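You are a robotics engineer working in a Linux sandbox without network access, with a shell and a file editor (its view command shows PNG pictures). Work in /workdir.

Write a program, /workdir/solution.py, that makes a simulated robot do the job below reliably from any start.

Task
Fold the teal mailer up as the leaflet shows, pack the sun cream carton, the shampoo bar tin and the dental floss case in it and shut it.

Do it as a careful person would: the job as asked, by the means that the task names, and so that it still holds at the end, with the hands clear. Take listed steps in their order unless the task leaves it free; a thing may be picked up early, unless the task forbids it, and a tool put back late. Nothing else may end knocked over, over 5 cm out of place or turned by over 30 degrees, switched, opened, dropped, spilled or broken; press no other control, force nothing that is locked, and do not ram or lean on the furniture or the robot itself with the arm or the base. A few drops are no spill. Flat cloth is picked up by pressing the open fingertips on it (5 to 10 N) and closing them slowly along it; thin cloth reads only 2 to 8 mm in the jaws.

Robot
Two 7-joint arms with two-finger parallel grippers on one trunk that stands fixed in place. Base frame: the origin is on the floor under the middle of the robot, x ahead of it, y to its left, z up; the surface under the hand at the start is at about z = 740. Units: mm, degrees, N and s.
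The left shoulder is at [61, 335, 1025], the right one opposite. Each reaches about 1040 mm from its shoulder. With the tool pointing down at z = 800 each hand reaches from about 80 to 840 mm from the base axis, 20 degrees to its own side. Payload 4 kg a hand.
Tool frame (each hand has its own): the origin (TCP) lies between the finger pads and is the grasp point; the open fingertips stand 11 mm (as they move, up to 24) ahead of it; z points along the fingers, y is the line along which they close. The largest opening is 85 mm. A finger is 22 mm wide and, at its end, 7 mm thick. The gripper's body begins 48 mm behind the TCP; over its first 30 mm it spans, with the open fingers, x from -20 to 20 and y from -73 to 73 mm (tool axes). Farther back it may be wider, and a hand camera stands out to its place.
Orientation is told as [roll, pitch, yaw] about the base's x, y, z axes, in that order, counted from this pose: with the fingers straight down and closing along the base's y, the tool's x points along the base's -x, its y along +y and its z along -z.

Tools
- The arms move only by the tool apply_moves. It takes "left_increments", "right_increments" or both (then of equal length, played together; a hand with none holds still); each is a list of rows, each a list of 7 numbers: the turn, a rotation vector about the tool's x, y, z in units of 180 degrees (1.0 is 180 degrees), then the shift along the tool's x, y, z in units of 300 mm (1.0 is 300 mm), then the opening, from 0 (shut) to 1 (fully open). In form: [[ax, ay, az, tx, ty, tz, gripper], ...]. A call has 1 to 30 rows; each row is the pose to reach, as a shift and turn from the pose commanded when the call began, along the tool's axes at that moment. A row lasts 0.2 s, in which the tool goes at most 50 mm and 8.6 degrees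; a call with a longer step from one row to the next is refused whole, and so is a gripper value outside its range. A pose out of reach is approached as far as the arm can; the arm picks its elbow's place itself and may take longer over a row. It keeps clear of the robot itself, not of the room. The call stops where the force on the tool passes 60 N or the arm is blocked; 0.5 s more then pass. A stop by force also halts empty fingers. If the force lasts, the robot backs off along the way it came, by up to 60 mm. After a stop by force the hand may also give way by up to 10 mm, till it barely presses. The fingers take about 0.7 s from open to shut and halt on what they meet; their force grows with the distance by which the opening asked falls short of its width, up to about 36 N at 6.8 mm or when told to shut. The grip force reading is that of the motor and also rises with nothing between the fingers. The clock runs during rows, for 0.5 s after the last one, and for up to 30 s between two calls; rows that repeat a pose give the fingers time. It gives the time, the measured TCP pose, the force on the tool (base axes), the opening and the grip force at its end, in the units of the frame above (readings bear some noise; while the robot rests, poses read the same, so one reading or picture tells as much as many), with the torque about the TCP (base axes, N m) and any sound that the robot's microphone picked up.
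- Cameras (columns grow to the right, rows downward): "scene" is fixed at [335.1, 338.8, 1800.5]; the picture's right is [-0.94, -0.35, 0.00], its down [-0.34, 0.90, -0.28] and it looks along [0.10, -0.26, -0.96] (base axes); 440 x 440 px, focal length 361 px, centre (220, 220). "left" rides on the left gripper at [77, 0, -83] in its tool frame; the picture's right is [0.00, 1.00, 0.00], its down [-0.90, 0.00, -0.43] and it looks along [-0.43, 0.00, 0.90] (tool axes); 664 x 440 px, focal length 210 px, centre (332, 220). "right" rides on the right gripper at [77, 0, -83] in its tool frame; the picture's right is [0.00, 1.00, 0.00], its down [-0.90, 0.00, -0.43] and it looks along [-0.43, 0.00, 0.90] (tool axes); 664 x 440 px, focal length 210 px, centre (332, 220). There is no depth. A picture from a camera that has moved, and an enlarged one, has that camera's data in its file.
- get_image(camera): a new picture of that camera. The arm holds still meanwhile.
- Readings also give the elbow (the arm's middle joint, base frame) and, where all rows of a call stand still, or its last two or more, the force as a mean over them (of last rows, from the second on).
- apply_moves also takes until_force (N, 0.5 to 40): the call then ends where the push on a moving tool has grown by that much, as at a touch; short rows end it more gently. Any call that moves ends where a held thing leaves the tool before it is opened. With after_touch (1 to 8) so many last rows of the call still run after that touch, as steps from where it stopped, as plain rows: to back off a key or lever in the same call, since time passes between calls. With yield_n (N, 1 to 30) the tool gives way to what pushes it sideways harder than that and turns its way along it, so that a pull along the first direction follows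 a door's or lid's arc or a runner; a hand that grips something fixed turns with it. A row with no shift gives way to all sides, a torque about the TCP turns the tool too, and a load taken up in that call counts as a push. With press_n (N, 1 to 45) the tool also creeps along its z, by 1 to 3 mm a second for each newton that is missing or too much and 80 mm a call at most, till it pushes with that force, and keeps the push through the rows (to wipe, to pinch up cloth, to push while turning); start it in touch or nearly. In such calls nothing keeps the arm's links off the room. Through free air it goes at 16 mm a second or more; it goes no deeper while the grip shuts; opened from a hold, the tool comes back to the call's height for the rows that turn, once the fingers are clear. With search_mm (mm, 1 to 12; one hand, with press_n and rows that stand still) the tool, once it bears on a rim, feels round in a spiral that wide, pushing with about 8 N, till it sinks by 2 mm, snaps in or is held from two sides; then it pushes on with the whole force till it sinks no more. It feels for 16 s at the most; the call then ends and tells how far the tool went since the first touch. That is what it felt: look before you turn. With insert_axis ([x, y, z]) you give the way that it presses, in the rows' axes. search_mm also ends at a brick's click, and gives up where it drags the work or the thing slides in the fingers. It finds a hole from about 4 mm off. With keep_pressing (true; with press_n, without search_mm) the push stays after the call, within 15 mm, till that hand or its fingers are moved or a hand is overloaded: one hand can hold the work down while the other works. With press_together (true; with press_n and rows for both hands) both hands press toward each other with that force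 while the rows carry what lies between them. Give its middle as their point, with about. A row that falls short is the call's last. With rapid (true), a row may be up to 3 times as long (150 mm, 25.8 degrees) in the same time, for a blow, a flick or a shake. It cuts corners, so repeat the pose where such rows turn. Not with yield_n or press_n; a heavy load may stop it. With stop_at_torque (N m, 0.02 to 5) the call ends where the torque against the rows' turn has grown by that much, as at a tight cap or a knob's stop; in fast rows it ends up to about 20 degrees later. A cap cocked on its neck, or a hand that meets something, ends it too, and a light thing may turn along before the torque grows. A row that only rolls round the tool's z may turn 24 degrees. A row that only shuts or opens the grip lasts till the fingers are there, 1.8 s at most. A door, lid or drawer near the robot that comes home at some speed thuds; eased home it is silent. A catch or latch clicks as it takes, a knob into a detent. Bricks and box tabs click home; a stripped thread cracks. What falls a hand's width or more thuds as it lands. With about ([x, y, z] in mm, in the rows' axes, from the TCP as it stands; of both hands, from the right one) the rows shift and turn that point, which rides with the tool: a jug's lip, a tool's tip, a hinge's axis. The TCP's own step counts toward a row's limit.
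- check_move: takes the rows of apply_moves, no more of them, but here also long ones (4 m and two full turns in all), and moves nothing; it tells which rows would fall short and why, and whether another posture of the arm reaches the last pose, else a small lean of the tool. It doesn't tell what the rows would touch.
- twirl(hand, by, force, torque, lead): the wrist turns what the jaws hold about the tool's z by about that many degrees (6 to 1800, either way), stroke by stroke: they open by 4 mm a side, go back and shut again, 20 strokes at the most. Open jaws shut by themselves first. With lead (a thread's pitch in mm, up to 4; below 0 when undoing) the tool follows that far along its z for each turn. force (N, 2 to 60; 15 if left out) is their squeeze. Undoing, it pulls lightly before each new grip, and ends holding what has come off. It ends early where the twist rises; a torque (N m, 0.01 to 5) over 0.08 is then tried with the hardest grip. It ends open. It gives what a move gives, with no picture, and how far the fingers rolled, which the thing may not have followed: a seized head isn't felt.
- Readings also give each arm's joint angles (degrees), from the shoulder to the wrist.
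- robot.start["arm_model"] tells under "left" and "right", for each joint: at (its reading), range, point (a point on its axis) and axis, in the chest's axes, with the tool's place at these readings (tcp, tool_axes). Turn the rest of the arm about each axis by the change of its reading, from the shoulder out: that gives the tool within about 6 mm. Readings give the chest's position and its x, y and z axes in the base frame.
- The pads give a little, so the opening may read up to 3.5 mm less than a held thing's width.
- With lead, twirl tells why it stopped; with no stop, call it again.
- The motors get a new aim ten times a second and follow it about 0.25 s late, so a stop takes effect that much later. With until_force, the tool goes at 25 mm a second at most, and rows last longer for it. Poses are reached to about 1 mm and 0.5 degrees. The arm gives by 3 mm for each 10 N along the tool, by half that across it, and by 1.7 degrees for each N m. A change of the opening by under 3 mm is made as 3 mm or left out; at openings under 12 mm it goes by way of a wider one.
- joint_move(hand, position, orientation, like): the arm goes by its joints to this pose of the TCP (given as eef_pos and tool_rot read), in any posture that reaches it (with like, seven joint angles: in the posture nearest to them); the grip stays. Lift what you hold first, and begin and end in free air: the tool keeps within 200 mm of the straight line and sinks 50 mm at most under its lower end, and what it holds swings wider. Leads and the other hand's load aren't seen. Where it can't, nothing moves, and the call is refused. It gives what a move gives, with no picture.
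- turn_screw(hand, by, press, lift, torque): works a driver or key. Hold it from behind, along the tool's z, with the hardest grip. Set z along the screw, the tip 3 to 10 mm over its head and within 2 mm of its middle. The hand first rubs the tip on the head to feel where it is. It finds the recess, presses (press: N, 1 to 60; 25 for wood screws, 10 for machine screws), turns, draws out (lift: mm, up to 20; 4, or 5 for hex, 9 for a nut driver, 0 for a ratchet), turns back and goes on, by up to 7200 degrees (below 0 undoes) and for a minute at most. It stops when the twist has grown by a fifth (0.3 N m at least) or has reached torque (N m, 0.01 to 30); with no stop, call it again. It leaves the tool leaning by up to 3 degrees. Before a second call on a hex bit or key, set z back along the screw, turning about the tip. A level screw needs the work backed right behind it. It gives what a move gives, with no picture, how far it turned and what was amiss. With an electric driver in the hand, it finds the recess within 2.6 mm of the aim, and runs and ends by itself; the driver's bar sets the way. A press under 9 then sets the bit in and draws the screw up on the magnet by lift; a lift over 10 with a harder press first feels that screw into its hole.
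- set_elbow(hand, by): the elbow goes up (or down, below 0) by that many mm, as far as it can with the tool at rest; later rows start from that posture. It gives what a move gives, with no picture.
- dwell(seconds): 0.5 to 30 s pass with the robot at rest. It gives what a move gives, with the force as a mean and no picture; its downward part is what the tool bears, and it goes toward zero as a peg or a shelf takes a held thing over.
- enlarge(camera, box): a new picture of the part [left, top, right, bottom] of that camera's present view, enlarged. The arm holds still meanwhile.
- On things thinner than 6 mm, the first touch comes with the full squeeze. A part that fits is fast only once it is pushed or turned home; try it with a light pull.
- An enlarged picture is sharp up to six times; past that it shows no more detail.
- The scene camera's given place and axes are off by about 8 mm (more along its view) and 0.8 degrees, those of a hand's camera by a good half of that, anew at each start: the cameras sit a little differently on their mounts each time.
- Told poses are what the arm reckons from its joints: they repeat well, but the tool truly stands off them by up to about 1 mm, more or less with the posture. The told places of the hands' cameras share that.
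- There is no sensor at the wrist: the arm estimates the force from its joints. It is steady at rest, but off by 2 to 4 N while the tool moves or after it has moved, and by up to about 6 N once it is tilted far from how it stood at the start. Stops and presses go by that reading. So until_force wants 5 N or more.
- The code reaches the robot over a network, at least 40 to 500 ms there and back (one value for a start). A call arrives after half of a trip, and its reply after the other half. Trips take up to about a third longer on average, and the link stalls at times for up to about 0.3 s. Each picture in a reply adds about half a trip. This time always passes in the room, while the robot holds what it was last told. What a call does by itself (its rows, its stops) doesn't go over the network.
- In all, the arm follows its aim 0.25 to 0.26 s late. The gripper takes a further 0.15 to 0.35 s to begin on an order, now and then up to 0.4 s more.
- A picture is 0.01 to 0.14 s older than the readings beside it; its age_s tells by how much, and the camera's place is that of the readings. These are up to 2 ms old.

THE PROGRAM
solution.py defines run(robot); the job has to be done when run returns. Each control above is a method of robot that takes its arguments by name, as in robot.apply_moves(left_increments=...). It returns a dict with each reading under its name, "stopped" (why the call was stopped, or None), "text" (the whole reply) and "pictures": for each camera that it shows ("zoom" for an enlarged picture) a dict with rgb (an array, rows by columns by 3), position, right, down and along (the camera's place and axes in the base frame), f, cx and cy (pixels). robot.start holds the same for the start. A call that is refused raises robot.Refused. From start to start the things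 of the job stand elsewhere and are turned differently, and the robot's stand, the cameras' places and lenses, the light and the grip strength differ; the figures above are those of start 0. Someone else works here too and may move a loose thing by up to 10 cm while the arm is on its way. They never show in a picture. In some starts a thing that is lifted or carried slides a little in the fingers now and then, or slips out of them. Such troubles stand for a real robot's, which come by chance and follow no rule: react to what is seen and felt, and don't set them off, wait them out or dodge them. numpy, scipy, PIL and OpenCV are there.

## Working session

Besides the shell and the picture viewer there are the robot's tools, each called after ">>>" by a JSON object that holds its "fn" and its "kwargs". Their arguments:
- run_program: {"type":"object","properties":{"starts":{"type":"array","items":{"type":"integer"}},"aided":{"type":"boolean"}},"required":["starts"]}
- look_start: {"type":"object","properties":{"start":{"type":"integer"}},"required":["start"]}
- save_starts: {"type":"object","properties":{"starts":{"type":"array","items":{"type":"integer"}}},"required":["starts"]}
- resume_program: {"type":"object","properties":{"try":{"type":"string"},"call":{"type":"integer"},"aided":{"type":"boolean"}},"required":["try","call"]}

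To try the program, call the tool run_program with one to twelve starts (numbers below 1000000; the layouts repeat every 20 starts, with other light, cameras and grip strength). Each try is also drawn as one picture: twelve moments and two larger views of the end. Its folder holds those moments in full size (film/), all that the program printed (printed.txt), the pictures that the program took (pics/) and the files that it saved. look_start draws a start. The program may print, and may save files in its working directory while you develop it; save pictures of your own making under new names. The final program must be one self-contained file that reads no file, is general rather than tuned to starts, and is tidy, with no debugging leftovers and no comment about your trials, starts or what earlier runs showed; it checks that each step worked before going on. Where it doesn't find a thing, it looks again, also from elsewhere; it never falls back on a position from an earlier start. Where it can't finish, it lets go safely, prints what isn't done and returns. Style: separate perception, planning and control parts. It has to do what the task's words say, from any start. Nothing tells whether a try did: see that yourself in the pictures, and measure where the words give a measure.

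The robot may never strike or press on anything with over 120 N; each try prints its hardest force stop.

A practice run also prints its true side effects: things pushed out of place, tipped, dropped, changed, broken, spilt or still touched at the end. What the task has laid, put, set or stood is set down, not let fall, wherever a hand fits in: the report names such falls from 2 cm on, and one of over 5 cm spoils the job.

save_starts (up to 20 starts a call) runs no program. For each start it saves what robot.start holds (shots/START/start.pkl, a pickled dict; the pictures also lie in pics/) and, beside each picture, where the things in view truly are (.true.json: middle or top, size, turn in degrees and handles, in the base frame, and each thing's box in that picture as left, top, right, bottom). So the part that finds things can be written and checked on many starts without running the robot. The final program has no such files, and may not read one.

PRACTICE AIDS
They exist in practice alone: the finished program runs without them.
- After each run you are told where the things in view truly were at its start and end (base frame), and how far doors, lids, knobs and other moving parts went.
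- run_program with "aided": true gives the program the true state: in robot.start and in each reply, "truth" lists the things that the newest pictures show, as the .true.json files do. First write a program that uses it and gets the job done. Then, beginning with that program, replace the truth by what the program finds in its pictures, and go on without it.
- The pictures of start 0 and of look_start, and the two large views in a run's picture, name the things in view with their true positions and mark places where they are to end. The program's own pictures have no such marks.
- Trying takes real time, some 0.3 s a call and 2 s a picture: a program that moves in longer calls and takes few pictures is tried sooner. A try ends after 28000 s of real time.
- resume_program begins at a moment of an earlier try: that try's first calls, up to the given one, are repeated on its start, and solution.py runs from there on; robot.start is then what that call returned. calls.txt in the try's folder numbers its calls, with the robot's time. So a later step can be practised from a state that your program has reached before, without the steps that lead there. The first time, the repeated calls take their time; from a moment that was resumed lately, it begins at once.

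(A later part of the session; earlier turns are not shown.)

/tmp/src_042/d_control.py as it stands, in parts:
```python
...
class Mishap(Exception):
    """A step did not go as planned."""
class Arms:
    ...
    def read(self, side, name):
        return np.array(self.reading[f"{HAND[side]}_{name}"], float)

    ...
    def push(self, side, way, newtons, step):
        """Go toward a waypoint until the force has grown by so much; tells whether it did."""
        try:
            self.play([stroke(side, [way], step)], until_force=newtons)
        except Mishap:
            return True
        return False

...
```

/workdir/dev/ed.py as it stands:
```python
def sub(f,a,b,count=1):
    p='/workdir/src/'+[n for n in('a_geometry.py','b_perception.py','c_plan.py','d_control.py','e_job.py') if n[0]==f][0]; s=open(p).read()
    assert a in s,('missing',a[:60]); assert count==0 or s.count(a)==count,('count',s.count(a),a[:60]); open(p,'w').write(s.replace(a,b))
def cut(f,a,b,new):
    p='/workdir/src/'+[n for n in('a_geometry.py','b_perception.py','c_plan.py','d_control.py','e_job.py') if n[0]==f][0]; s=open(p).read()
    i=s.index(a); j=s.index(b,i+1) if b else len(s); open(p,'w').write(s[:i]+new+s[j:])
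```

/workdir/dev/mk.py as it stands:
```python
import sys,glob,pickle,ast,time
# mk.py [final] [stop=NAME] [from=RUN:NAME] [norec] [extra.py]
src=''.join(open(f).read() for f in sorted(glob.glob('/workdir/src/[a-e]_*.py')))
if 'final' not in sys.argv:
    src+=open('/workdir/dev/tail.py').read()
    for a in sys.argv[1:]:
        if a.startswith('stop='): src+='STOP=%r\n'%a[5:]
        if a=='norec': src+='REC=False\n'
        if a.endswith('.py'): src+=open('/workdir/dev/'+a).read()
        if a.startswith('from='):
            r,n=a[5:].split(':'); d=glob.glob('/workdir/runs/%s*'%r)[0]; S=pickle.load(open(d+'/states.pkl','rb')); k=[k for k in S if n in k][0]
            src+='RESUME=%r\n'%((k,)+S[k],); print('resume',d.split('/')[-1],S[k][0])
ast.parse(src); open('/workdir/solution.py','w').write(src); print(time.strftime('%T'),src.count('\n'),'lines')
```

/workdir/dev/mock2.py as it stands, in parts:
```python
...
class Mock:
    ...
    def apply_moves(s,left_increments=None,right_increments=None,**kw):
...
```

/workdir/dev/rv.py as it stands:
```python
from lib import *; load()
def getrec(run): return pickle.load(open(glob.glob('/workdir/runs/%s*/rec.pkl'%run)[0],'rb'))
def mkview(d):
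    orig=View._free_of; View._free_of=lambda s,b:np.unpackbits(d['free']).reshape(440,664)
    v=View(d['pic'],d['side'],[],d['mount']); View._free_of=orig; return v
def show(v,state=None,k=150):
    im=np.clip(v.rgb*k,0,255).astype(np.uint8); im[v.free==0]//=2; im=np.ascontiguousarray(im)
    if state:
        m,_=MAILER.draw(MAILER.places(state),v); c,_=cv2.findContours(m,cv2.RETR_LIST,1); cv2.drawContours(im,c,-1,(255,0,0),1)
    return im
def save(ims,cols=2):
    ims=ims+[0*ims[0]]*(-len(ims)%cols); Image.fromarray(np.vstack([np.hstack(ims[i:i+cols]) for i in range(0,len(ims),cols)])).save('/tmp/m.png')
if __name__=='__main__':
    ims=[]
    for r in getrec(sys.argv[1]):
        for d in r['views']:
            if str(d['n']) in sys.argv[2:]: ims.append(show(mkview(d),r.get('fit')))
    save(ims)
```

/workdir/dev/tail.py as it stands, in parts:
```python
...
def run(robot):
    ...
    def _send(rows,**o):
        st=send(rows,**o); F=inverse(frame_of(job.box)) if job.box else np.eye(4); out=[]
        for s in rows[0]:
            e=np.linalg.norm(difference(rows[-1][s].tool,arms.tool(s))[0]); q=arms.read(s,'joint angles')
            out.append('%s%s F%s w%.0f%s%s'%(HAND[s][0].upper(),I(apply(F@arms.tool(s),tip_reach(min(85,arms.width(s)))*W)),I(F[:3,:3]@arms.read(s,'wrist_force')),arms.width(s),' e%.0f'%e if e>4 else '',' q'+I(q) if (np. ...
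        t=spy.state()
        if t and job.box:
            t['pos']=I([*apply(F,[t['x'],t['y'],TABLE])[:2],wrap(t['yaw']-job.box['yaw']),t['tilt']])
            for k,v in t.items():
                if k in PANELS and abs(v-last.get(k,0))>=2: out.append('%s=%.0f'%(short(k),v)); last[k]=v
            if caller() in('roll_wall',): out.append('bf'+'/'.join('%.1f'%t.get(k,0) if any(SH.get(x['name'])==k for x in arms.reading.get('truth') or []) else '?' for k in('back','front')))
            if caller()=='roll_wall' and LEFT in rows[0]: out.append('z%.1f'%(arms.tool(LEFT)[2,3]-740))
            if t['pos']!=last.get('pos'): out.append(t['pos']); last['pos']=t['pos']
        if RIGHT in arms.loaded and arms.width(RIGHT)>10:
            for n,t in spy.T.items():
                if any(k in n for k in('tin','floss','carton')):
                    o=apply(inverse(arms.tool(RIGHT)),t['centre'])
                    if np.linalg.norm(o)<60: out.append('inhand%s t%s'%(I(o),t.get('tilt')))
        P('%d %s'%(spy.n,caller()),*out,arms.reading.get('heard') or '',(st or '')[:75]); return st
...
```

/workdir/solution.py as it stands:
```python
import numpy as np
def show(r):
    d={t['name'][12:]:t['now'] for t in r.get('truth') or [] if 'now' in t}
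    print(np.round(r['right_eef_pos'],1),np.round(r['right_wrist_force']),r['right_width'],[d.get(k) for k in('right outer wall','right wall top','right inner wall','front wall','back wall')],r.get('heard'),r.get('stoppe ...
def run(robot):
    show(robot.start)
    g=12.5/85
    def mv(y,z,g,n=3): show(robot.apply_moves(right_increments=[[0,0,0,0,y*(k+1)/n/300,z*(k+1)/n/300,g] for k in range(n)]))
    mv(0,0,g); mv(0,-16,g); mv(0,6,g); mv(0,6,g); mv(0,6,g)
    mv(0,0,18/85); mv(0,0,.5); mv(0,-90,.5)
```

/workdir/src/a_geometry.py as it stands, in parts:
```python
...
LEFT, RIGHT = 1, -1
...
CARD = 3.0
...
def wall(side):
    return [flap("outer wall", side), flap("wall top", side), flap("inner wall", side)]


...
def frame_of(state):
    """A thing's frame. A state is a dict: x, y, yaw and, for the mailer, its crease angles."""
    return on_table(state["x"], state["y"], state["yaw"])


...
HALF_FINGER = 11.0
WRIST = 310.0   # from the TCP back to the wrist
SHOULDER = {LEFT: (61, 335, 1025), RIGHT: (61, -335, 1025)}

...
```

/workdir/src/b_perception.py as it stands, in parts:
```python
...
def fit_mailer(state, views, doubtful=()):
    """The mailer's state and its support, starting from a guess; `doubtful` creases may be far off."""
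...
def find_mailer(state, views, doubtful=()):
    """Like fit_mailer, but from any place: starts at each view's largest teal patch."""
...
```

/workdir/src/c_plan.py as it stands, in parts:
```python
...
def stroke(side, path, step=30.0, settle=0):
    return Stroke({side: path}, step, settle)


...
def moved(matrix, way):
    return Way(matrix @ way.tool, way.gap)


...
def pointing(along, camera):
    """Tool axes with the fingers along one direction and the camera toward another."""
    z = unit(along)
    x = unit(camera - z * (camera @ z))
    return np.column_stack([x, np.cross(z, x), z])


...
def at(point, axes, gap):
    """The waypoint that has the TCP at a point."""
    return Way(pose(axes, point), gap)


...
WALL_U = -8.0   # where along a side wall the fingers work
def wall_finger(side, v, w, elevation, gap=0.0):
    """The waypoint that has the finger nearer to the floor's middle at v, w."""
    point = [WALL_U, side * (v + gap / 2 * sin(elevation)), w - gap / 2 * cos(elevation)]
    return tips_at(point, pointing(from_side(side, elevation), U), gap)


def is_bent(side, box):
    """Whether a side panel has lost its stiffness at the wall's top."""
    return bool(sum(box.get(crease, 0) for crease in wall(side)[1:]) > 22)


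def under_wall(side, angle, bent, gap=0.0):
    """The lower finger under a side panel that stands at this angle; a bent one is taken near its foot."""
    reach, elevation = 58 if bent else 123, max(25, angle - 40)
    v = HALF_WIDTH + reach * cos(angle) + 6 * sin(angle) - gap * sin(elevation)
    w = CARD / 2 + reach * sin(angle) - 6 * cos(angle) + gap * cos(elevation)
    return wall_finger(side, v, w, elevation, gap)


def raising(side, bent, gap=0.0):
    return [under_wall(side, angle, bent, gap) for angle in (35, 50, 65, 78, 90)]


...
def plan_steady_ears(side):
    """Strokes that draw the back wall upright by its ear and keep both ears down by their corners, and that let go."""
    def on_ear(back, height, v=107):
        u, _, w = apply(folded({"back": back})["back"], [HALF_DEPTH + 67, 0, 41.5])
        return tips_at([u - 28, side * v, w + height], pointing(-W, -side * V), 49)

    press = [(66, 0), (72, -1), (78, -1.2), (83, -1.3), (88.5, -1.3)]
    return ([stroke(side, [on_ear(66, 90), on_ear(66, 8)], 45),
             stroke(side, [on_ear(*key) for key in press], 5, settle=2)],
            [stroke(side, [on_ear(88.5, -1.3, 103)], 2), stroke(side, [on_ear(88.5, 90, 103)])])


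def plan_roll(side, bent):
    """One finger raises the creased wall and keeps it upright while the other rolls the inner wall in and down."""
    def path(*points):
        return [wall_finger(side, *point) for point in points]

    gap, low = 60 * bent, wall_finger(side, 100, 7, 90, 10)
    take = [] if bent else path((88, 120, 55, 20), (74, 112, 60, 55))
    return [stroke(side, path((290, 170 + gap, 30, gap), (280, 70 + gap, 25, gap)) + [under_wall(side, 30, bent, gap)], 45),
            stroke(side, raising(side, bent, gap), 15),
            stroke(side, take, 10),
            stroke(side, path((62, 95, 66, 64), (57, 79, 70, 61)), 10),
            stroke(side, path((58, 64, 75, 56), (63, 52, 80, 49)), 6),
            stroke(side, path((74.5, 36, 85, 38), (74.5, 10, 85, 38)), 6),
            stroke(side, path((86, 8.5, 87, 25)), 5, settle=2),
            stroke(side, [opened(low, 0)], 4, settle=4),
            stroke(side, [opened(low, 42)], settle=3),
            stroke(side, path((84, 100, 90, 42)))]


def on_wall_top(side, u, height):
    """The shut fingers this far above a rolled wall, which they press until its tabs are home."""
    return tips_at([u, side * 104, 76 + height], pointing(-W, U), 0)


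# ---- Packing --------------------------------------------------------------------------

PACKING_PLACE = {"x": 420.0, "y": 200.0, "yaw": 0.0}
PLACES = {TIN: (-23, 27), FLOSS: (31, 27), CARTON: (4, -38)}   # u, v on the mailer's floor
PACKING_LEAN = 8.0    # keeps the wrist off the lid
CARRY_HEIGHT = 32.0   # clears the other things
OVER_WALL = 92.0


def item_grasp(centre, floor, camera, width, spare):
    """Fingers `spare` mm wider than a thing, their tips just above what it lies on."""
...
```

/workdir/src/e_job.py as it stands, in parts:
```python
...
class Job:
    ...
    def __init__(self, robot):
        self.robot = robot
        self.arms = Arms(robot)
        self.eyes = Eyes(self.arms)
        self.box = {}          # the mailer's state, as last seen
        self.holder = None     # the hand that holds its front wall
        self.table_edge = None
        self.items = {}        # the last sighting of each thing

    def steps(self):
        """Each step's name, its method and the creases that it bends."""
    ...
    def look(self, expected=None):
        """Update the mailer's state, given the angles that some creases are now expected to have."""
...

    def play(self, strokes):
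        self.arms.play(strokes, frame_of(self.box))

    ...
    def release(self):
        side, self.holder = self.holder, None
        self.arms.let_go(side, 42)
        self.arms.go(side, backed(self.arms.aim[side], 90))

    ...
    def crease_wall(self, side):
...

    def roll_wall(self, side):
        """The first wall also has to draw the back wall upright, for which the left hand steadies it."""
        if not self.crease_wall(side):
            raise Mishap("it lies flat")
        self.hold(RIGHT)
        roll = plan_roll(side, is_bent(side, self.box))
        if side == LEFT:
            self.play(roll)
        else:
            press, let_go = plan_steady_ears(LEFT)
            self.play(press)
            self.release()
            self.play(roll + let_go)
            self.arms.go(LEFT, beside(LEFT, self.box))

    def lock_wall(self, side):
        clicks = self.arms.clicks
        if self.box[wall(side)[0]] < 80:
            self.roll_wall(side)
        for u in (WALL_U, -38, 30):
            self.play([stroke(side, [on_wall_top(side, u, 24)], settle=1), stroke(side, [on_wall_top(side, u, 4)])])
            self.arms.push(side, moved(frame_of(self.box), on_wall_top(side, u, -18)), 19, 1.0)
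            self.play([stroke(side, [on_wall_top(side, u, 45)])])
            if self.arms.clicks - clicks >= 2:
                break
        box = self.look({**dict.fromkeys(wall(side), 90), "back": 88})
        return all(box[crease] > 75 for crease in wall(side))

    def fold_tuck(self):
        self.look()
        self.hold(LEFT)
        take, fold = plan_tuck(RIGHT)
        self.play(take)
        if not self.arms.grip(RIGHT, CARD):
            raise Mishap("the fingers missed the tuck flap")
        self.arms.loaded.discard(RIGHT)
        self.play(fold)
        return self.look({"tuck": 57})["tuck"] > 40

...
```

>>> {"fn": "resume_program", "kwargs": {"try": "057_start38", "call": 160, "aided": true}}

```text
start 38: the program ran to its end; ended at 340 s after 8 calls; force stops 0; side effects: post box left front ear is still touched; post box left back ear is still touched; picture: runs/059_start38/film.png
truly, at the start (base frame, mm): teal mailer middle [443.0, 238.0, 741.0], turned -85.0 degrees; sun cream carton middle [475.0, -141.0, 756.0], turned -86.0 degrees; teal mailer inside top [447.0, 238.0, 743.0], turned -85.0 degrees; shampoo bar tin middle [555.0, -128.0, 755.0], turned -97.0 degrees; dental floss case middle [640.0, -147.0, 754.0], turned -83.0 degrees; teal mailer back wall middle [546.0, 248.0, 741.0], turned to -0.0 degrees (shut 90.0, open 0.0); toiletry board middle [560.0, -140.0, 745.0], turned -89.0 degrees; teal mailer right back ear middle [557.0, 113.0, 741.0], turned to 0.0 degrees (shut 90.0, open 0.0); teal mailer right outer wall middle [457.0, 93.0, 741.0], turned to 0.0 degrees (shut 90.0, open 0.0); teal mailer front wall middle [341.0, 228.0, 741.0], turned to 0.0 degrees (shut 90.0, open 0.0); teal mailer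 lid middle [646.0, 257.0, 741.0], turned to 0.0 degrees (shut 90.0, open 0.0); teal mailer left back ear middle [531.0, 382.0, 741.0], turned to 0.0 degrees (shut 90.0, open 0.0); teal mailer left outer wall middle [429.0, 382.0, 741.0], turned to 0.0 degrees (shut 90.0, open 0.0); teal mailer right wall top middle [461.0, 54.0, 741.0], turned to 0.0 degrees (shut 90.0, open 0.0); teal mailer right lid wing middle [659.0, 133.0, 741.0], turned to 0.0 degrees (shut 90.0, open 0.0); teal mailer right front ear middle [355.0, 94.0, 741.0], turned to -0.0 degrees (shut 90.0, open 0.0)
truly, at the end (base frame, mm): teal mailer middle [438.0, 288.0, 741.0], turned -89.0 degrees; sun cream carton middle [475.0, -141.0, 756.0], turned -86.0 degrees; teal mailer inside top [442.0, 289.0, 743.0], turned -89.0 degrees; shampoo bar tin middle [555.0, -128.0, 755.0], turned -97.0 degrees; dental floss case middle [640.0, -147.0, 754.0], turned -83.0 degrees; teal mailer right inner wall middle [440.0, 168.0, 819.0], turned to 64.2 degrees (shut 90.0, open 0.0); teal mailer left back ear middle [474.0, 400.0, 777.0], turned to 78.4 degrees (shut 90.0, open 0.0); teal mailer left front ear middle [399.0, 396.0, 778.0], turned to 84.2 degrees (shut 90.0, open 0.0); teal mailer right wall top middle [441.0, 135.0, 802.0], turned to 42.4 degrees (shut 90.0, open 0.0); teal mailer right front ear middle [402.0, 181.0, 778.0], turned to 87.0 degrees (shut 90.0, open 0.0); teal mailer left outer wall middle [436.0, 433.0, 742.0], turned to 0.5 degrees (shut 90.0, open 0.0); teal mailer right back ear middle [476.0, 183.0, 777.0], turned to 87.1 degrees (shut 90.0, open 0.0); teal mailer right outer wall middle [440.0, 157.0, 770.0], turned to 51.1 degrees (shut 90.0, open 0.0); teal mailer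 left lid wing middle [527.0, 414.0, 876.0], turned to 0.9 degrees (shut 90.0, open 0.0); teal mailer right lid wing middle [531.0, 165.0, 876.0], turned to -0.3 degrees (shut 90.0, open 0.0); teal mailer left wall top middle [436.0, 473.0, 742.0], turned to 0.7 degrees (shut 90.0, open 0.0)
truly, parts that move: teal mailer back wall turns from 90 (shut) to 0 (open) degrees: -0 at the start, -0 to 89.9 on the way, 89.9 at the end; teal mailer right back ear turns from 90 (shut) to 0 (open) degrees: 0 at the start, 0 to 90 on the way, 87.1 at the end; teal mailer right outer wall turns from 90 (shut) to 0 (open) degrees: 0 at the start, 0 to 90.3 on the way, 51.1 at the end; teal mailer front wall turns from 90 (shut) to 0 (open) degrees: 0 at the start, 0 to 90 on the way, 89.4 at the end; teal mailer lid turns from 90 (shut) to 0 (open) degrees: 0 at the start, -20.9 to 0 on the way, -20.9 at the end; teal mailer left back ear turns from 90 (shut) to 0 (open) degrees: 0 at the start, 0 to 85.9 on the way, 78.4 at the end; teal mailer left outer wall turns from 90 (shut) to 0 (open) degrees: 0 at the start, 0 to 1.5 on the way, 0.5 at the end; teal mailer right wall top turns from 90 (shut) to 0 (open) degrees: 0 at the start, 0 to 71.3 on the way, 42.4 at the end
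[431.1 191.3 771.5] [-1.  0.  1.] 9.2 [90.0, 69.5, 110.6, 89.4, None] None None
[431.  191.5 771.5] [-1.  1. -0.] 12.0 [89.9, 69.2, 109.3, 89.4, None] None None
[430.2 191.1 786.9] [ 0. -0. -1.] 12.4 [89.8, 67.8, 109.1, 89.4, None] None None
[430.6 190.7 781.2] [-0. -1.  2.] 12.4 [89.8, 67.8, 108.9, 89.4, None] None None
[431.2 190.8 776.7] [-1. -1.  5.] 12.8 [89.8, 69.3, 107.6, 89.4, None] None None
[431.1 190.8 770.5] [-0. -0.  5.] 12.8 [89.8, 69.3, 107.8, 89.4, None] None None
[430.9 190.8 769.9] [-0. -0.  4.] 17.6 [89.8, 69.3, 107.5, 89.4, None] None None
[430.9 190.9 769.9] [-0. -0.  4.] 42.8 [89.8, 69.3, 107.4, 89.4, None] None None
[430.2 190.4 859.1] [ 1. -0.  0.] 42.8 [51.1, 42.4, 64.2, None, None] None None
```

```bash
cd /workdir; python3 - <<'EOF'
s=open('solution.py').read()
s=s[:s.index("    g=12.5/85")]+'''    g=10.3/85
    def mv(y,z,g,n=3): show(robot.apply_moves(right_increments=[[0,0,0,0,y*(k+1)/n/300,z*(k+1)/n/300,g] for k in range(n)]))
    mv(0,0,g); mv(0,3,g); mv(0,3,g); mv(0,3,g); mv(0,3,g); mv(0,3,g); mv(0,-13,g)
    mv(0,0,.5); mv(0,-90,.5)
'''
open('solution.py','w').write(s)
EOF
```

```text
(no output)
```

>>> {"fn": "resume_program", "kwargs": {"try": "057_start38", "call": 160, "aided": true}}

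```text
start 38: the program ran to its end; ended at 341 s after 9 calls; force stops 0; side effects: post box left front ear is still touched; post box left back ear is still touched; picture: runs/060_start38/film.png
truly, at the start (base frame, mm): teal mailer middle [443.0, 238.0, 741.0], turned -85.0 degrees; sun cream carton middle [475.0, -141.0, 756.0], turned -86.0 degrees; teal mailer inside top [447.0, 238.0, 743.0], turned -85.0 degrees; shampoo bar tin middle [555.0, -128.0, 755.0], turned -97.0 degrees; dental floss case middle [640.0, -147.0, 754.0], turned -83.0 degrees; teal mailer back wall middle [546.0, 248.0, 741.0], turned to -0.0 degrees (shut 90.0, open 0.0); toiletry board middle [560.0, -140.0, 745.0], turned -89.0 degrees; teal mailer right back ear middle [557.0, 113.0, 741.0], turned to 0.0 degrees (shut 90.0, open 0.0); teal mailer right outer wall middle [457.0, 93.0, 741.0], turned to 0.0 degrees (shut 90.0, open 0.0); teal mailer front wall middle [341.0, 228.0, 741.0], turned to 0.0 degrees (shut 90.0, open 0.0); teal mailer lid middle [646.0, 257.0, 741.0], turned to 0.0 degrees (shut 90.0, open 0.0); teal mailer left back ear middle [531.0, 382.0, 741.0], turned to 0.0 degrees (shut 90.0, open 0.0); teal mailer left outer wall middle [429.0, 382.0, 741.0], turned to 0.0 degrees (shut 90.0, open 0.0); teal mailer right wall top middle [461.0, 54.0, 741.0], turned to 0.0 degrees (shut 90.0, open 0.0); teal mailer right lid wing middle [659.0, 133.0, 741.0], turned to 0.0 degrees (shut 90.0, open 0.0); teal mailer right front ear middle [355.0, 94.0, 741.0], turned to -0.0 degrees (shut 90.0, open 0.0)
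truly, at the end (base frame, mm): teal mailer middle [438.0, 292.0, 741.0], turned -89.0 degrees; sun cream carton middle [475.0, -141.0, 756.0], turned -86.0 degrees; teal mailer inside top [442.0, 292.0, 743.0], turned -89.0 degrees; shampoo bar tin middle [555.0, -128.0, 755.0], turned -97.0 degrees; dental floss case middle [640.0, -147.0, 754.0], turned -83.0 degrees; teal mailer right inner wall middle [439.0, 171.0, 818.0], turned to 65.2 degrees (shut 90.0, open 0.0); teal mailer left back ear middle [474.0, 402.0, 777.0], turned to 80.2 degrees (shut 90.0, open 0.0); teal mailer left front ear middle [399.0, 399.0, 778.0], turned to 85.3 degrees (shut 90.0, open 0.0); teal mailer right wall top middle [440.0, 138.0, 802.0], turned to 42.5 degrees (shut 90.0, open 0.0); teal mailer right back ear middle [476.0, 186.0, 777.0], turned to 87.2 degrees (shut 90.0, open 0.0); teal mailer left outer wall middle [436.0, 437.0, 742.0], turned to 0.6 degrees (shut 90.0, open 0.0); teal mailer right outer wall middle [440.0, 160.0, 770.0], turned to 51.1 degrees (shut 90.0, open 0.0); teal mailer left lid wing middle [527.0, 417.0, 876.0], turned to 0.9 degrees (shut 90.0, open 0.0); teal mailer right lid wing middle [530.0, 168.0, 875.0], turned to -0.3 degrees (shut 90.0, open 0.0); teal mailer left wall top middle [436.0, 476.0, 742.0], turned to 0.8 degrees (shut 90.0, open 0.0); teal mailer back wall middle [505.0, 292.0, 778.0], turned to 89.9 degrees (shut 90.0, open 0.0)
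truly, parts that move: teal mailer back wall turns from 90 (shut) to 0 (open) degrees: -0 at the start, -0 to 89.9 on the way, 89.9 at the end; teal mailer right back ear turns from 90 (shut) to 0 (open) degrees: 0 at the start, 0 to 89.6 on the way, 87.2 at the end; teal mailer right outer wall turns from 90 (shut) to 0 (open) degrees: 0 at the start, 0 to 90 on the way, 51.1 at the end; teal mailer front wall turns from 90 (shut) to 0 (open) degrees: 0 at the start, 0 to 89.5 on the way, 88.2 at the end; teal mailer lid turns from 90 (shut) to 0 (open) degrees: 0 at the start, 0 to 0 on the way, 0 at the end; teal mailer left back ear turns from 90 (shut) to 0 (open) degrees: 0 at the start, 0 to 84.5 on the way, 80.2 at the end; teal mailer left outer wall turns from 90 (shut) to 0 (open) degrees: 0 at the start, 0 to 0.6 on the way, 0.6 at the end; teal mailer right wall top turns from 90 (shut) to 0 (open) degrees: 0 at the start, 0 to 69.5 on the way, 42.5 at the end
[431.1 191.3 771.5] [-1.  0.  1.] 9.2 [90.0, 69.5, 110.6, 89.4, 89.5] None None
[430.9 191.8 771.4] [-0.  1.  0.] 10.8 [89.9, 69.2, 109.7, 89.5, 89.6] None None
[430.5 191.6 769.9] [-0.  2.  4.] 10.8 [89.9, 69.2, 109.6, 89.5, 89.6] None None
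[430.6 191.6 769.6] [-2. -1.  9.] 10.8 [90.0, 69.2, 109.6, 89.5, 89.6] None None
[430.6 191.7 769.4] [-3. -2. 12.] 10.8 [90.0, 69.2, 109.6, 89.5, 89.6] None None
[431.1 191.5 769.4] [-2. -3. 16.] 10.8 [90.0, 69.2, 109.6, 89.5, 89.5] None None
[431.2 191.5 769.2] [-3. -5. 21.] 10.8 [89.9, 69.3, 109.5, 89.5, 89.5] None None
[431.  191.5 769.8] [1. 2. 3.] 10.8 [89.9, 69.2, 109.6, 89.5, 89.5] None None
[430.6 190.8 770.1] [-1.  0.  4.] 42.8 [89.4, 67.9, 98.1, 89.5, 89.5] None None
[430.4 190.8 859.5] [-0. -0. -1.] 42.8 [51.1, 42.5, 65.2, 88.2, 89.9] None None
```

```bash
cd /workdir; python3 - <<'EOF'
s=open('solution.py').read()
s=s.replace("g=10.3/85","g=9.0/85").replace("r['right_width'],","r['right_width'],r['right_finger_force'],").replace("mv(0,3,g); mv(0,-13,g)","mv(0,3,g); mv(0,3,g); mv(0,3,g); mv(0,-19,g)").replace("mv(0,0,g); mv(0,3,g)","mv(0,0,16/85); mv(0,0,g); mv(0,3,g)")
open('solution.py','w').write(s)
EOF
```

```text
(no output)
```

>>> {"fn": "resume_program", "kwargs": {"try": "057_start38", "call": 160, "aided": true}}

```text
start 38: the program ran to its end; ended at 345 s after 12 calls; force stops 0; side effects: post box left front ear is still touched; post box left back ear is still touched; picture: runs/061_start38/film.png
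truly, at the start (base frame, mm): teal mailer middle [443.0, 238.0, 741.0], turned -85.0 degrees; sun cream carton middle [475.0, -141.0, 756.0], turned -86.0 degrees; teal mailer inside top [447.0, 238.0, 743.0], turned -85.0 degrees; shampoo bar tin middle [555.0, -128.0, 755.0], turned -97.0 degrees; dental floss case middle [640.0, -147.0, 754.0], turned -83.0 degrees; teal mailer back wall middle [546.0, 248.0, 741.0], turned to -0.0 degrees (shut 90.0, open 0.0); toiletry board middle [560.0, -140.0, 745.0], turned -89.0 degrees; teal mailer right back ear middle [557.0, 113.0, 741.0], turned to 0.0 degrees (shut 90.0, open 0.0); teal mailer right outer wall middle [457.0, 93.0, 741.0], turned to 0.0 degrees (shut 90.0, open 0.0); teal mailer front wall middle [341.0, 228.0, 741.0], turned to 0.0 degrees (shut 90.0, open 0.0); teal mailer lid middle [646.0, 257.0, 741.0], turned to 0.0 degrees (shut 90.0, open 0.0); teal mailer left back ear middle [531.0, 382.0, 741.0], turned to 0.0 degrees (shut 90.0, open 0.0); teal mailer left outer wall middle [429.0, 382.0, 741.0], turned to 0.0 degrees (shut 90.0, open 0.0); teal mailer right wall top middle [461.0, 54.0, 741.0], turned to 0.0 degrees (shut 90.0, open 0.0); teal mailer right lid wing middle [659.0, 133.0, 741.0], turned to 0.0 degrees (shut 90.0, open 0.0); teal mailer right front ear middle [355.0, 94.0, 741.0], turned to -0.0 degrees (shut 90.0, open 0.0)
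truly, at the end (base frame, mm): teal mailer middle [437.0, 296.0, 741.0], turned -90.0 degrees; sun cream carton middle [475.0, -141.0, 756.0], turned -86.0 degrees; teal mailer inside top [441.0, 296.0, 743.0], turned -90.0 degrees; shampoo bar tin middle [555.0, -128.0, 755.0], turned -97.0 degrees; dental floss case middle [640.0, -147.0, 754.0], turned -83.0 degrees; teal mailer right wall top middle [437.0, 191.0, 815.0], turned to 86.9 degrees (shut 90.0, open 0.0); teal mailer left back ear middle [474.0, 404.0, 777.0], turned to 84.3 degrees (shut 90.0, open 0.0); teal mailer left front ear middle [400.0, 402.0, 777.0], turned to 88.7 degrees (shut 90.0, open 0.0); teal mailer right inner wall middle [437.0, 195.0, 779.0], turned to 92.5 degrees (shut 90.0, open 0.0); teal mailer right outer wall middle [437.0, 187.0, 778.0], turned to 89.6 degrees (shut 90.0, open 0.0); teal mailer left outer wall middle [437.0, 441.0, 742.0], turned to 0.2 degrees (shut 90.0, open 0.0); teal mailer right lid wing middle [529.0, 171.0, 875.0], turned to -0.3 degrees (shut 90.0, open 0.0); teal mailer left lid wing middle [529.0, 420.0, 875.0], turned to 0.9 degrees (shut 90.0, open 0.0); teal mailer left wall top middle [437.0, 481.0, 742.0], turned to 0.8 degrees (shut 90.0, open 0.0); teal mailer back wall middle [503.0, 296.0, 778.0], turned to 89.5 degrees (shut 90.0, open 0.0); teal mailer front wall middle [370.0, 296.0, 778.0], turned to 89.5 degrees (shut 90.0, open 0.0)
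truly, parts that move: teal mailer back wall turns from 90 (shut) to 0 (open) degrees: -0 at the start, -0 to 89.7 on the way, 89.5 at the end; teal mailer right back ear turns from 90 (shut) to 0 (open) degrees: 0 at the start, 0 to 89.6 on the way, 89.6 at the end; teal mailer right outer wall turns from 90 (shut) to 0 (open) degrees: 0 at the start, 0 to 90 on the way, 89.6 at the end; teal mailer front wall turns from 90 (shut) to 0 (open) degrees: 0 at the start, 0 to 89.5 on the way, 89.5 at the end; teal mailer lid turns from 90 (shut) to 0 (open) degrees: 0 at the start, 0 to 0 on the way, 0 at the end; teal mailer left back ear turns from 90 (shut) to 0 (open) degrees: 0 at the start, 0 to 84.6 on the way, 84.3 at the end; teal mailer left outer wall turns from 90 (shut) to 0 (open) degrees: 0 at the start, 0 to 0.2 on the way, 0.2 at the end; teal mailer right wall top turns from 90 (shut) to 0 (open) degrees: 0 at the start, 0 to 87.9 on the way, 86.9 at the end
[431.1 191.3 771.5] [-1.  0.  1.] 9.2 37.9 [90.0, 69.5, 110.6, 89.4, 89.5] None None
[431.  191.5 771.5] [-1.  1.  0.] 16.0 0.4 [89.8, 69.1, 107.8, 89.4, 89.5] None None
[431.  191.1 771.5] [-1. -1. -0.] 9.2 2.5 [90.0, 69.1, 110.9, 89.5, 89.7] None None
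[431.1 191.1 771. ] [-1. -2.  3.] 9.2 3.4 [90.0, 69.1, 110.9, 89.5, 89.7] None None
[430.9 190.9 769.7] [-1. -3.  7.] 9.2 2.4 [90.0, 71.2, 108.8, 89.5, 89.6] None None
[431.2 191.  769.1] [-0. -3. 10.] 9.2 2.3 [89.8, 75.4, 104.7, 89.5, 89.6] None None
[431.  191.1 768.4] [-2. -5. 14.] 9.2 3.1 [89.7, 80.2, 100.0, 89.5, 89.5] click, click None
[431.  191.1 768.2] [-2. -6. 18.] 9.2 3.5 [89.7, 80.2, 99.9, 89.5, 89.5] None None
[431.1 191.3 768.1] [-3. -8. 22.] 9.6 4.3 [89.8, 80.3, 99.6, 89.5, 89.5] None None
[431.2 191.3 767.7] [ -4. -10.  27.] 9.6 4.8 [89.8, 87.6, 92.4, 89.5, 89.5] None None
[430.2 191.2 768.2] [ 1. -0. -1.] 9.6 2.6 [89.7, 87.9, 92.4, 89.5, 89.5] None None
[430.2 191.  769.4] [ 0. -0. -0.] 42.0 0.0 [89.6, 86.9, 92.5, 89.5, 89.5] None None
[430.4 190.7 858.9] [ 0.  0. -0.] 42.0 0.1 [89.6, 86.9, 92.5, 89.5, 89.5] None None
```

```bash
cd /workdir; sed -n '/^def swing_into_place/,/^def find_mailer/p' runs/047_start38/solution.py; cat dev/ev3.py
```

```text
def swing_into_place(state, creases, views):
    """Give these creases the angles that overlap best, if they are clearly others.

    The first is tried against all the rest together, since one bend can make up for another; then each alone.
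    """
    def sweep(trials):
        best = max(({**state, **trial} for trial in trials), key=lambda trial: overlap(trial, views))
        return best if overlap(best, views) > overlap(state, views) + 10 else state

    if len(creases) > 1:
        first, *rest = creases
        state = sweep({first: a, **dict.fromkeys(rest, b)} for a in range(0, 91, 15) for b in range(0, 91, 15))
    for name in creases:
        state = sweep({name: angle} for angle in range(-30, 121, 10))
    return state


def fit_mailer(state, views, doubtful=()):
    """The mailer's state and its support, starting from a guess; `doubtful` creases may be far off."""
    spreads = {"x": 30, "y": 30, "yaw": 10}
    spreads.update({name: 3 for name in PANELS if state.get(name)})
    spreads.update({name: 8 for name in doubtful})
    rough = state
    for _ in range(2 if doubtful else 1):
        rough = swing_into_place(slide_into_place(rough, views), doubtful, views)
    fits = [refine(start, spreads, views) for start in (state, rough)]
    supports = [support(fit, views) for fit in fits]
    best = int(supports[1] > supports[0] + 0.01)
    return fits[best], supports[best]


def find_mailer(state, views, doubtful=()):
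from rv import *
import multiprocessing as mp, time, os
def one(run):
    out=[]
    try: R=pickle.load(open(run+'/rec.pkl','rb'))
    except Exception: return out
    for r in R:
        if r['tag'] in('items','survey') or not r.get('truth') or 'x' not in r['guess']: continue
        V=[mkview(d) for d in r['views']]; t=r['truth']; t0=time.process_time()
        b,s=fit_mailer(r['guess'],V,r['doubtful']); e=apply(inverse(frame_of(t)),[b['x'],b['y'],TABLE])[:2]
        bad={k:(round(b.get(k,0)),round(t[k])) for k in r['doubtful'] if k in t and abs(b.get(k,0)-t[k])>(12 if 'top' not in k and 'inner' not in k else 40)}
        out.append((os.path.basename(run),r['views'][-1]['n'],round(s,2),e.round(1),bad,time.process_time()-t0,t['tilt']))
    return out
if __name__=='__main__':
    runs=[d for p in sys.argv[1:] for d in sorted(glob.glob('/workdir/runs/%s*'%p))]
    with mp.Pool(min(8,os.cpu_count())) as P: O=sum(P.map(one,runs),[])
    E=np.array([o[3] for o in O if o[2]>.45]); print(len(O),'looks; err mean',E.mean(0).round(2),'sd',E.std(0).round(2),'support mean %.3f'%np.mean([o[2] for o in O]),'time %.2f'%np.mean([o[5] for o in O]))
    for o in O:
        if o[4] or np.abs(o[3]).max()>5.5 or o[2]<.55: print(*o[:5],'tilt',o[6])
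```

```bash
cd /workdir/dev; export OMP_NUM_THREADS=1; nproc; python3 mk.py >/dev/null; python3 ev3.py 043 047 | cut -c1-170 > /tmp/ev_new.txt
cp ../src/b_perception.py /tmp/b_rewrite.py
cat > /tmp/e.py <<'EOF'
from ed import *
s=open('/workdir/runs/047_start38/solution.py').read()
old=s[s.index('def fit_mailer('):s.index('def find_mailer(')]
cut('b','def fit_mailer(','def find_mailer(',old)

cut('c','def plan_roll(side, bent):','# ---- Packing','''def plan_roll(side, bent):
    """Strokes that raise the creased wall, and that roll it in.

    The outer finger keeps it upright while the other one turns the inner wall over and down.
    """
    def path(*points):
        return [wall_finger(side, *point) for point in points]

    gap = 60 * bent
    take = [] if bent else path((88, 120, 55, 20), (74, 112, 60, 55))
    erect = [stroke(side, path((290, 170 + gap, 30, gap), (280, 70 + gap, 25, gap)) + [under_wall(side, 30, bent, gap)], 45),
             stroke(side, raising(side, bent, gap), 15),
             stroke(side, take, 10)]
    roll = [stroke(side, path((62, 95, 66, 64), (57, 79, 70, 61), (58, 64, 75, 56), (63, 52, 80, 49)), 6),
            stroke(side, path((74.5, 36, 85, 38), (74.5, 10, 85, 38)), 6),
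            stroke(side, path((86, 8.5, 87, 25)), 5, settle=2)]
    return erect, roll


def astride(side, height, gap):
    """The fingers on both sides of a rolled wall, with the palm this far above its top."""
    return at([WALL_U, side * 105, 76 + height - PALM], pointing(-W, U), gap)


def plan_seat_tabs(side):
    """Strokes that hold the tabs loosely over their slots, where the palm pushes them to, and strokes that leave."""
    loose = 3 * CARD
    hold = [stroke(side, [astride(side, 3, 0)], 4, settle=4)]
    hold += [stroke(side, [astride(side, 3, gap)], settle=2) for gap in (16, loose)]
    return hold, astride(side, -22, loose), [stroke(side, [astride(side, 3, 42)], settle=3),
                                             stroke(side, [astride(side, 95, 42)])]


''')
sub('a','''WRIST = 310.0   # from the TCP back to the wrist
''','''PALM = 48.0     # from the TCP back to the palm
WRIST = 310.0   # from the TCP back to the wrist
''')
sub('c','''    press = [(66, 0), (72, -1), (78, -1.2), (83, -1.3), (88.5, -1.3)]''','''    press = [(66, 0), (72, -1), (78, -1), (83, -1), (88.5, -1)]''')
sub('c','on_ear(88.5, -1.3, 103)','on_ear(88.5, -1, 103)')
cut('e','    def roll_wall(self, side):','    def fold_tuck(self):','''    def roll_wall(self, side):
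        erect, roll = plan_roll(side, is_bent(side, self.box))
        hold, home, leave = plan_seat_tabs(side)
        self.play(erect)
        self.play(roll, until_force=30)
        self.play(hold)
        self.arms.push(side, moved(frame_of(self.box), home), 28, 1.5)
        self.play(leave)

    def lock_wall(self, side):
        """Roll a wall in until both its tabs have clicked. For the first wall the left hand steadies its neighbours."""
        self.clicks_before.setdefault(side, self.arms.clicks)
        if not self.crease_wall(side):
            raise Mishap("it lies flat")
        self.hold(RIGHT)
        if side == LEFT:
            self.roll_wall(side)
        else:
            press, let_go = plan_steady_ears(LEFT)
            self.play(press)
            self.release()
            self.roll_wall(side)
            self.play(let_go)
        clicked = self.arms.clicks - self.clicks_before[side] >= 2
        expected = {**dict.fromkeys(wall(side), 90), "back": 88} if clicked else dict.fromkeys(wall(side), 55)
        return self.look(expected)[wall(side)[0]] > 80 and clicked

''')
sub('e','''        self.items = {}        # the last sighting of each thing
''','''        self.items = {}        # the last sighting of each thing
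        self.clicks_before = {}   # how many clicks had been heard when each side wall was begun
''')
sub('e','''    def play(self, strokes):
        self.arms.play(strokes, frame_of(self.box))''','''    def play(self, strokes, **options):
        self.arms.play(strokes, frame_of(self.box), **options)''')
EOF
PYTHONPATH=. python3 /tmp/e.py; sed -i "s/if caller() in('roll_wall',)/if caller() in('roll_wall','lock_wall')/; s/if caller()=='roll_wall' and LEFT in rows\[0\]: out.append('z%.1f'%(arms.tool(LEFT)\[2,3\]-740))/if caller() in('roll_wall','lock_wall'): out+=['z%.1f w%.1f'%(arms.tool(s)[2,3]-740,arms.width(s)) for s in rows[0] if arms.tool(s)[2,3]<835]/" tail.py
python3 mk.py >/dev/null; python3 ev3.py 043 047 | cut -c1-170 > /tmp/ev_old.txt; echo REWRITE; cat /tmp/ev_new.txt; echo OLD; cat /tmp/ev_old.txt
```

```text
1
REWRITE
571 looks; err mean [ 0.64 -0.8 ] sd [1.33 1.18] support mean 0.895 time 0.16
043_start16 145 0.94 [-0.1 -1. ] {'left outer wall': (38, 86)} tilt 0
043_start20 145 0.86 [-0.3  0.5] {'left outer wall': (38, 86)} tilt 0
043_start21 143 0.85 [-0.3  0.2] {'left outer wall': (38, 86)} tilt 0
043_start22 143 0.94 [-1.1 -0.9] {'left outer wall': (38, 86)} tilt 0
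043_start23 144 0.92 [-0.2 -1. ] {'left outer wall': (38, 86)} tilt 0
043_start24 143 0.92 [-0.9 -1.6] {'left outer wall': (38, 86)} tilt 0
043_start24 252 0.74 [-1.6 -4.4] {'left wing': (42, 89)} tilt 0
043_start25 128 0.91 [0.5 1.1] {'right inner wall': (1, 99)} tilt 0
043_start25 183 0.94 [0.3 0.5] {'left outer wall': (38, 85)} tilt 0
043_start27 145 0.93 [-0.6 -0.8] {'left outer wall': (39, 86)} tilt 0
043_start28 161 0.82 [-0.1 -0.4] {'left outer wall': (39, 86)} tilt 0
043_start29 144 0.94 [ 0.3 -0.5] {'left outer wall': (38, 85)} tilt 0
047_start30 144 0.92 [-0.9 -0.4] {'left outer wall': (37, 85)} tilt 0
047_start31 143 0.84 [-0.3  0.2] {'left outer wall': (37, 86)} tilt 0
047_start32 144 0.88 [ 0.6 -0.6] {'left outer wall': (38, 85)} tilt 0
047_start33 154 0.96 [-1.9 -0.4] {'left outer wall': (39, 85)} tilt 0
047_start34 145 0.9 [ 0.5 -0.1] {'left outer wall': (38, 86)} tilt 0
047_start35 144 0.89 [-0.9  0.2] {'left outer wall': (39, 86)} tilt 0
047_start36 144 0.94 [ 0.5 -1.4] {'left outer wall': (38, 86)} tilt 0
047_start37 144 0.92 [-0.2 -0.4] {'left outer wall': (38, 86)} tilt 0
047_start38 174 0.84 [-0.5 -0.6] {'right outer wall': (95, 51), 'right wall top': (91, 42)} tilt 0
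047_start39 144 0.91 [-0.2 -1.1] {'left outer wall': (38, 86)} tilt 0
OLD
571 looks; err mean [ 0.66 -0.8 ] sd [1.35 1.19] support mean 0.892 time 0.11
043_start16 145 0.94 [-0.1 -1. ] {'left outer wall': (38, 86)} tilt 0
043_start20 145 0.86 [-0.3  0.5] {'left outer wall': (38, 86)} tilt 0
043_start21 143 0.85 [-0.3  0.2] {'left outer wall': (38, 86)} tilt 0
043_start22 143 0.94 [-1.1 -0.9] {'left outer wall': (38, 86)} tilt 0
043_start23 144 0.92 [-0.2 -1. ] {'left outer wall': (38, 86)} tilt 0
043_start24 143 0.92 [-0.9 -1.6] {'left outer wall': (38, 86)} tilt 0
043_start24 252 0.71 [-0.5 -5.6] {} tilt 0
043_start25 183 0.94 [0.3 0.5] {'left outer wall': (38, 85)} tilt 0
043_start27 145 0.93 [-0.6 -0.8] {'left outer wall': (39, 86)} tilt 0
043_start28 161 0.82 [-0.1 -0.4] {'left outer wall': (39, 86)} tilt 0
043_start29 144 0.94 [ 0.3 -0.5] {'left outer wall': (38, 85)} tilt 0
047_start30 144 0.9 [-0.9 -0.4] {'left outer wall': (38, 85)} tilt 0
047_start31 143 0.84 [-0.3  0.2] {'left outer wall': (37, 86)} tilt 0
047_start32 144 0.88 [ 0.6 -0.6] {'left outer wall': (38, 85)} tilt 0
047_start33 154 0.96 [-1.9 -0.4] {'left outer wall': (39, 85)} tilt 0
047_start34 145 0.9 [ 0.5 -0.1] {'left outer wall': (38, 86)} tilt 0
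047_start35 144 0.89 [-0.9  0.2] {'left outer wall': (39, 86)} tilt 0
047_start36 144 0.94 [ 0.5 -1.4] {'left outer wall': (38, 86)} tilt 0
047_start37 144 0.92 [-0.2 -0.4] {'left outer wall': (38, 86)} tilt 0
047_start38 174 0.84 [-0.5 -0.6] {'right outer wall': (95, 51), 'right wall top': (91, 42)} tilt 0
047_start39 144 0.91 [-0.2 -1.1] {'left outer wall': (38, 86)} tilt 0
```

```bash
cd /workdir/dev; python3 mk.py "stop=slide" norec
```

```text
09:58:14 1701 lines
```

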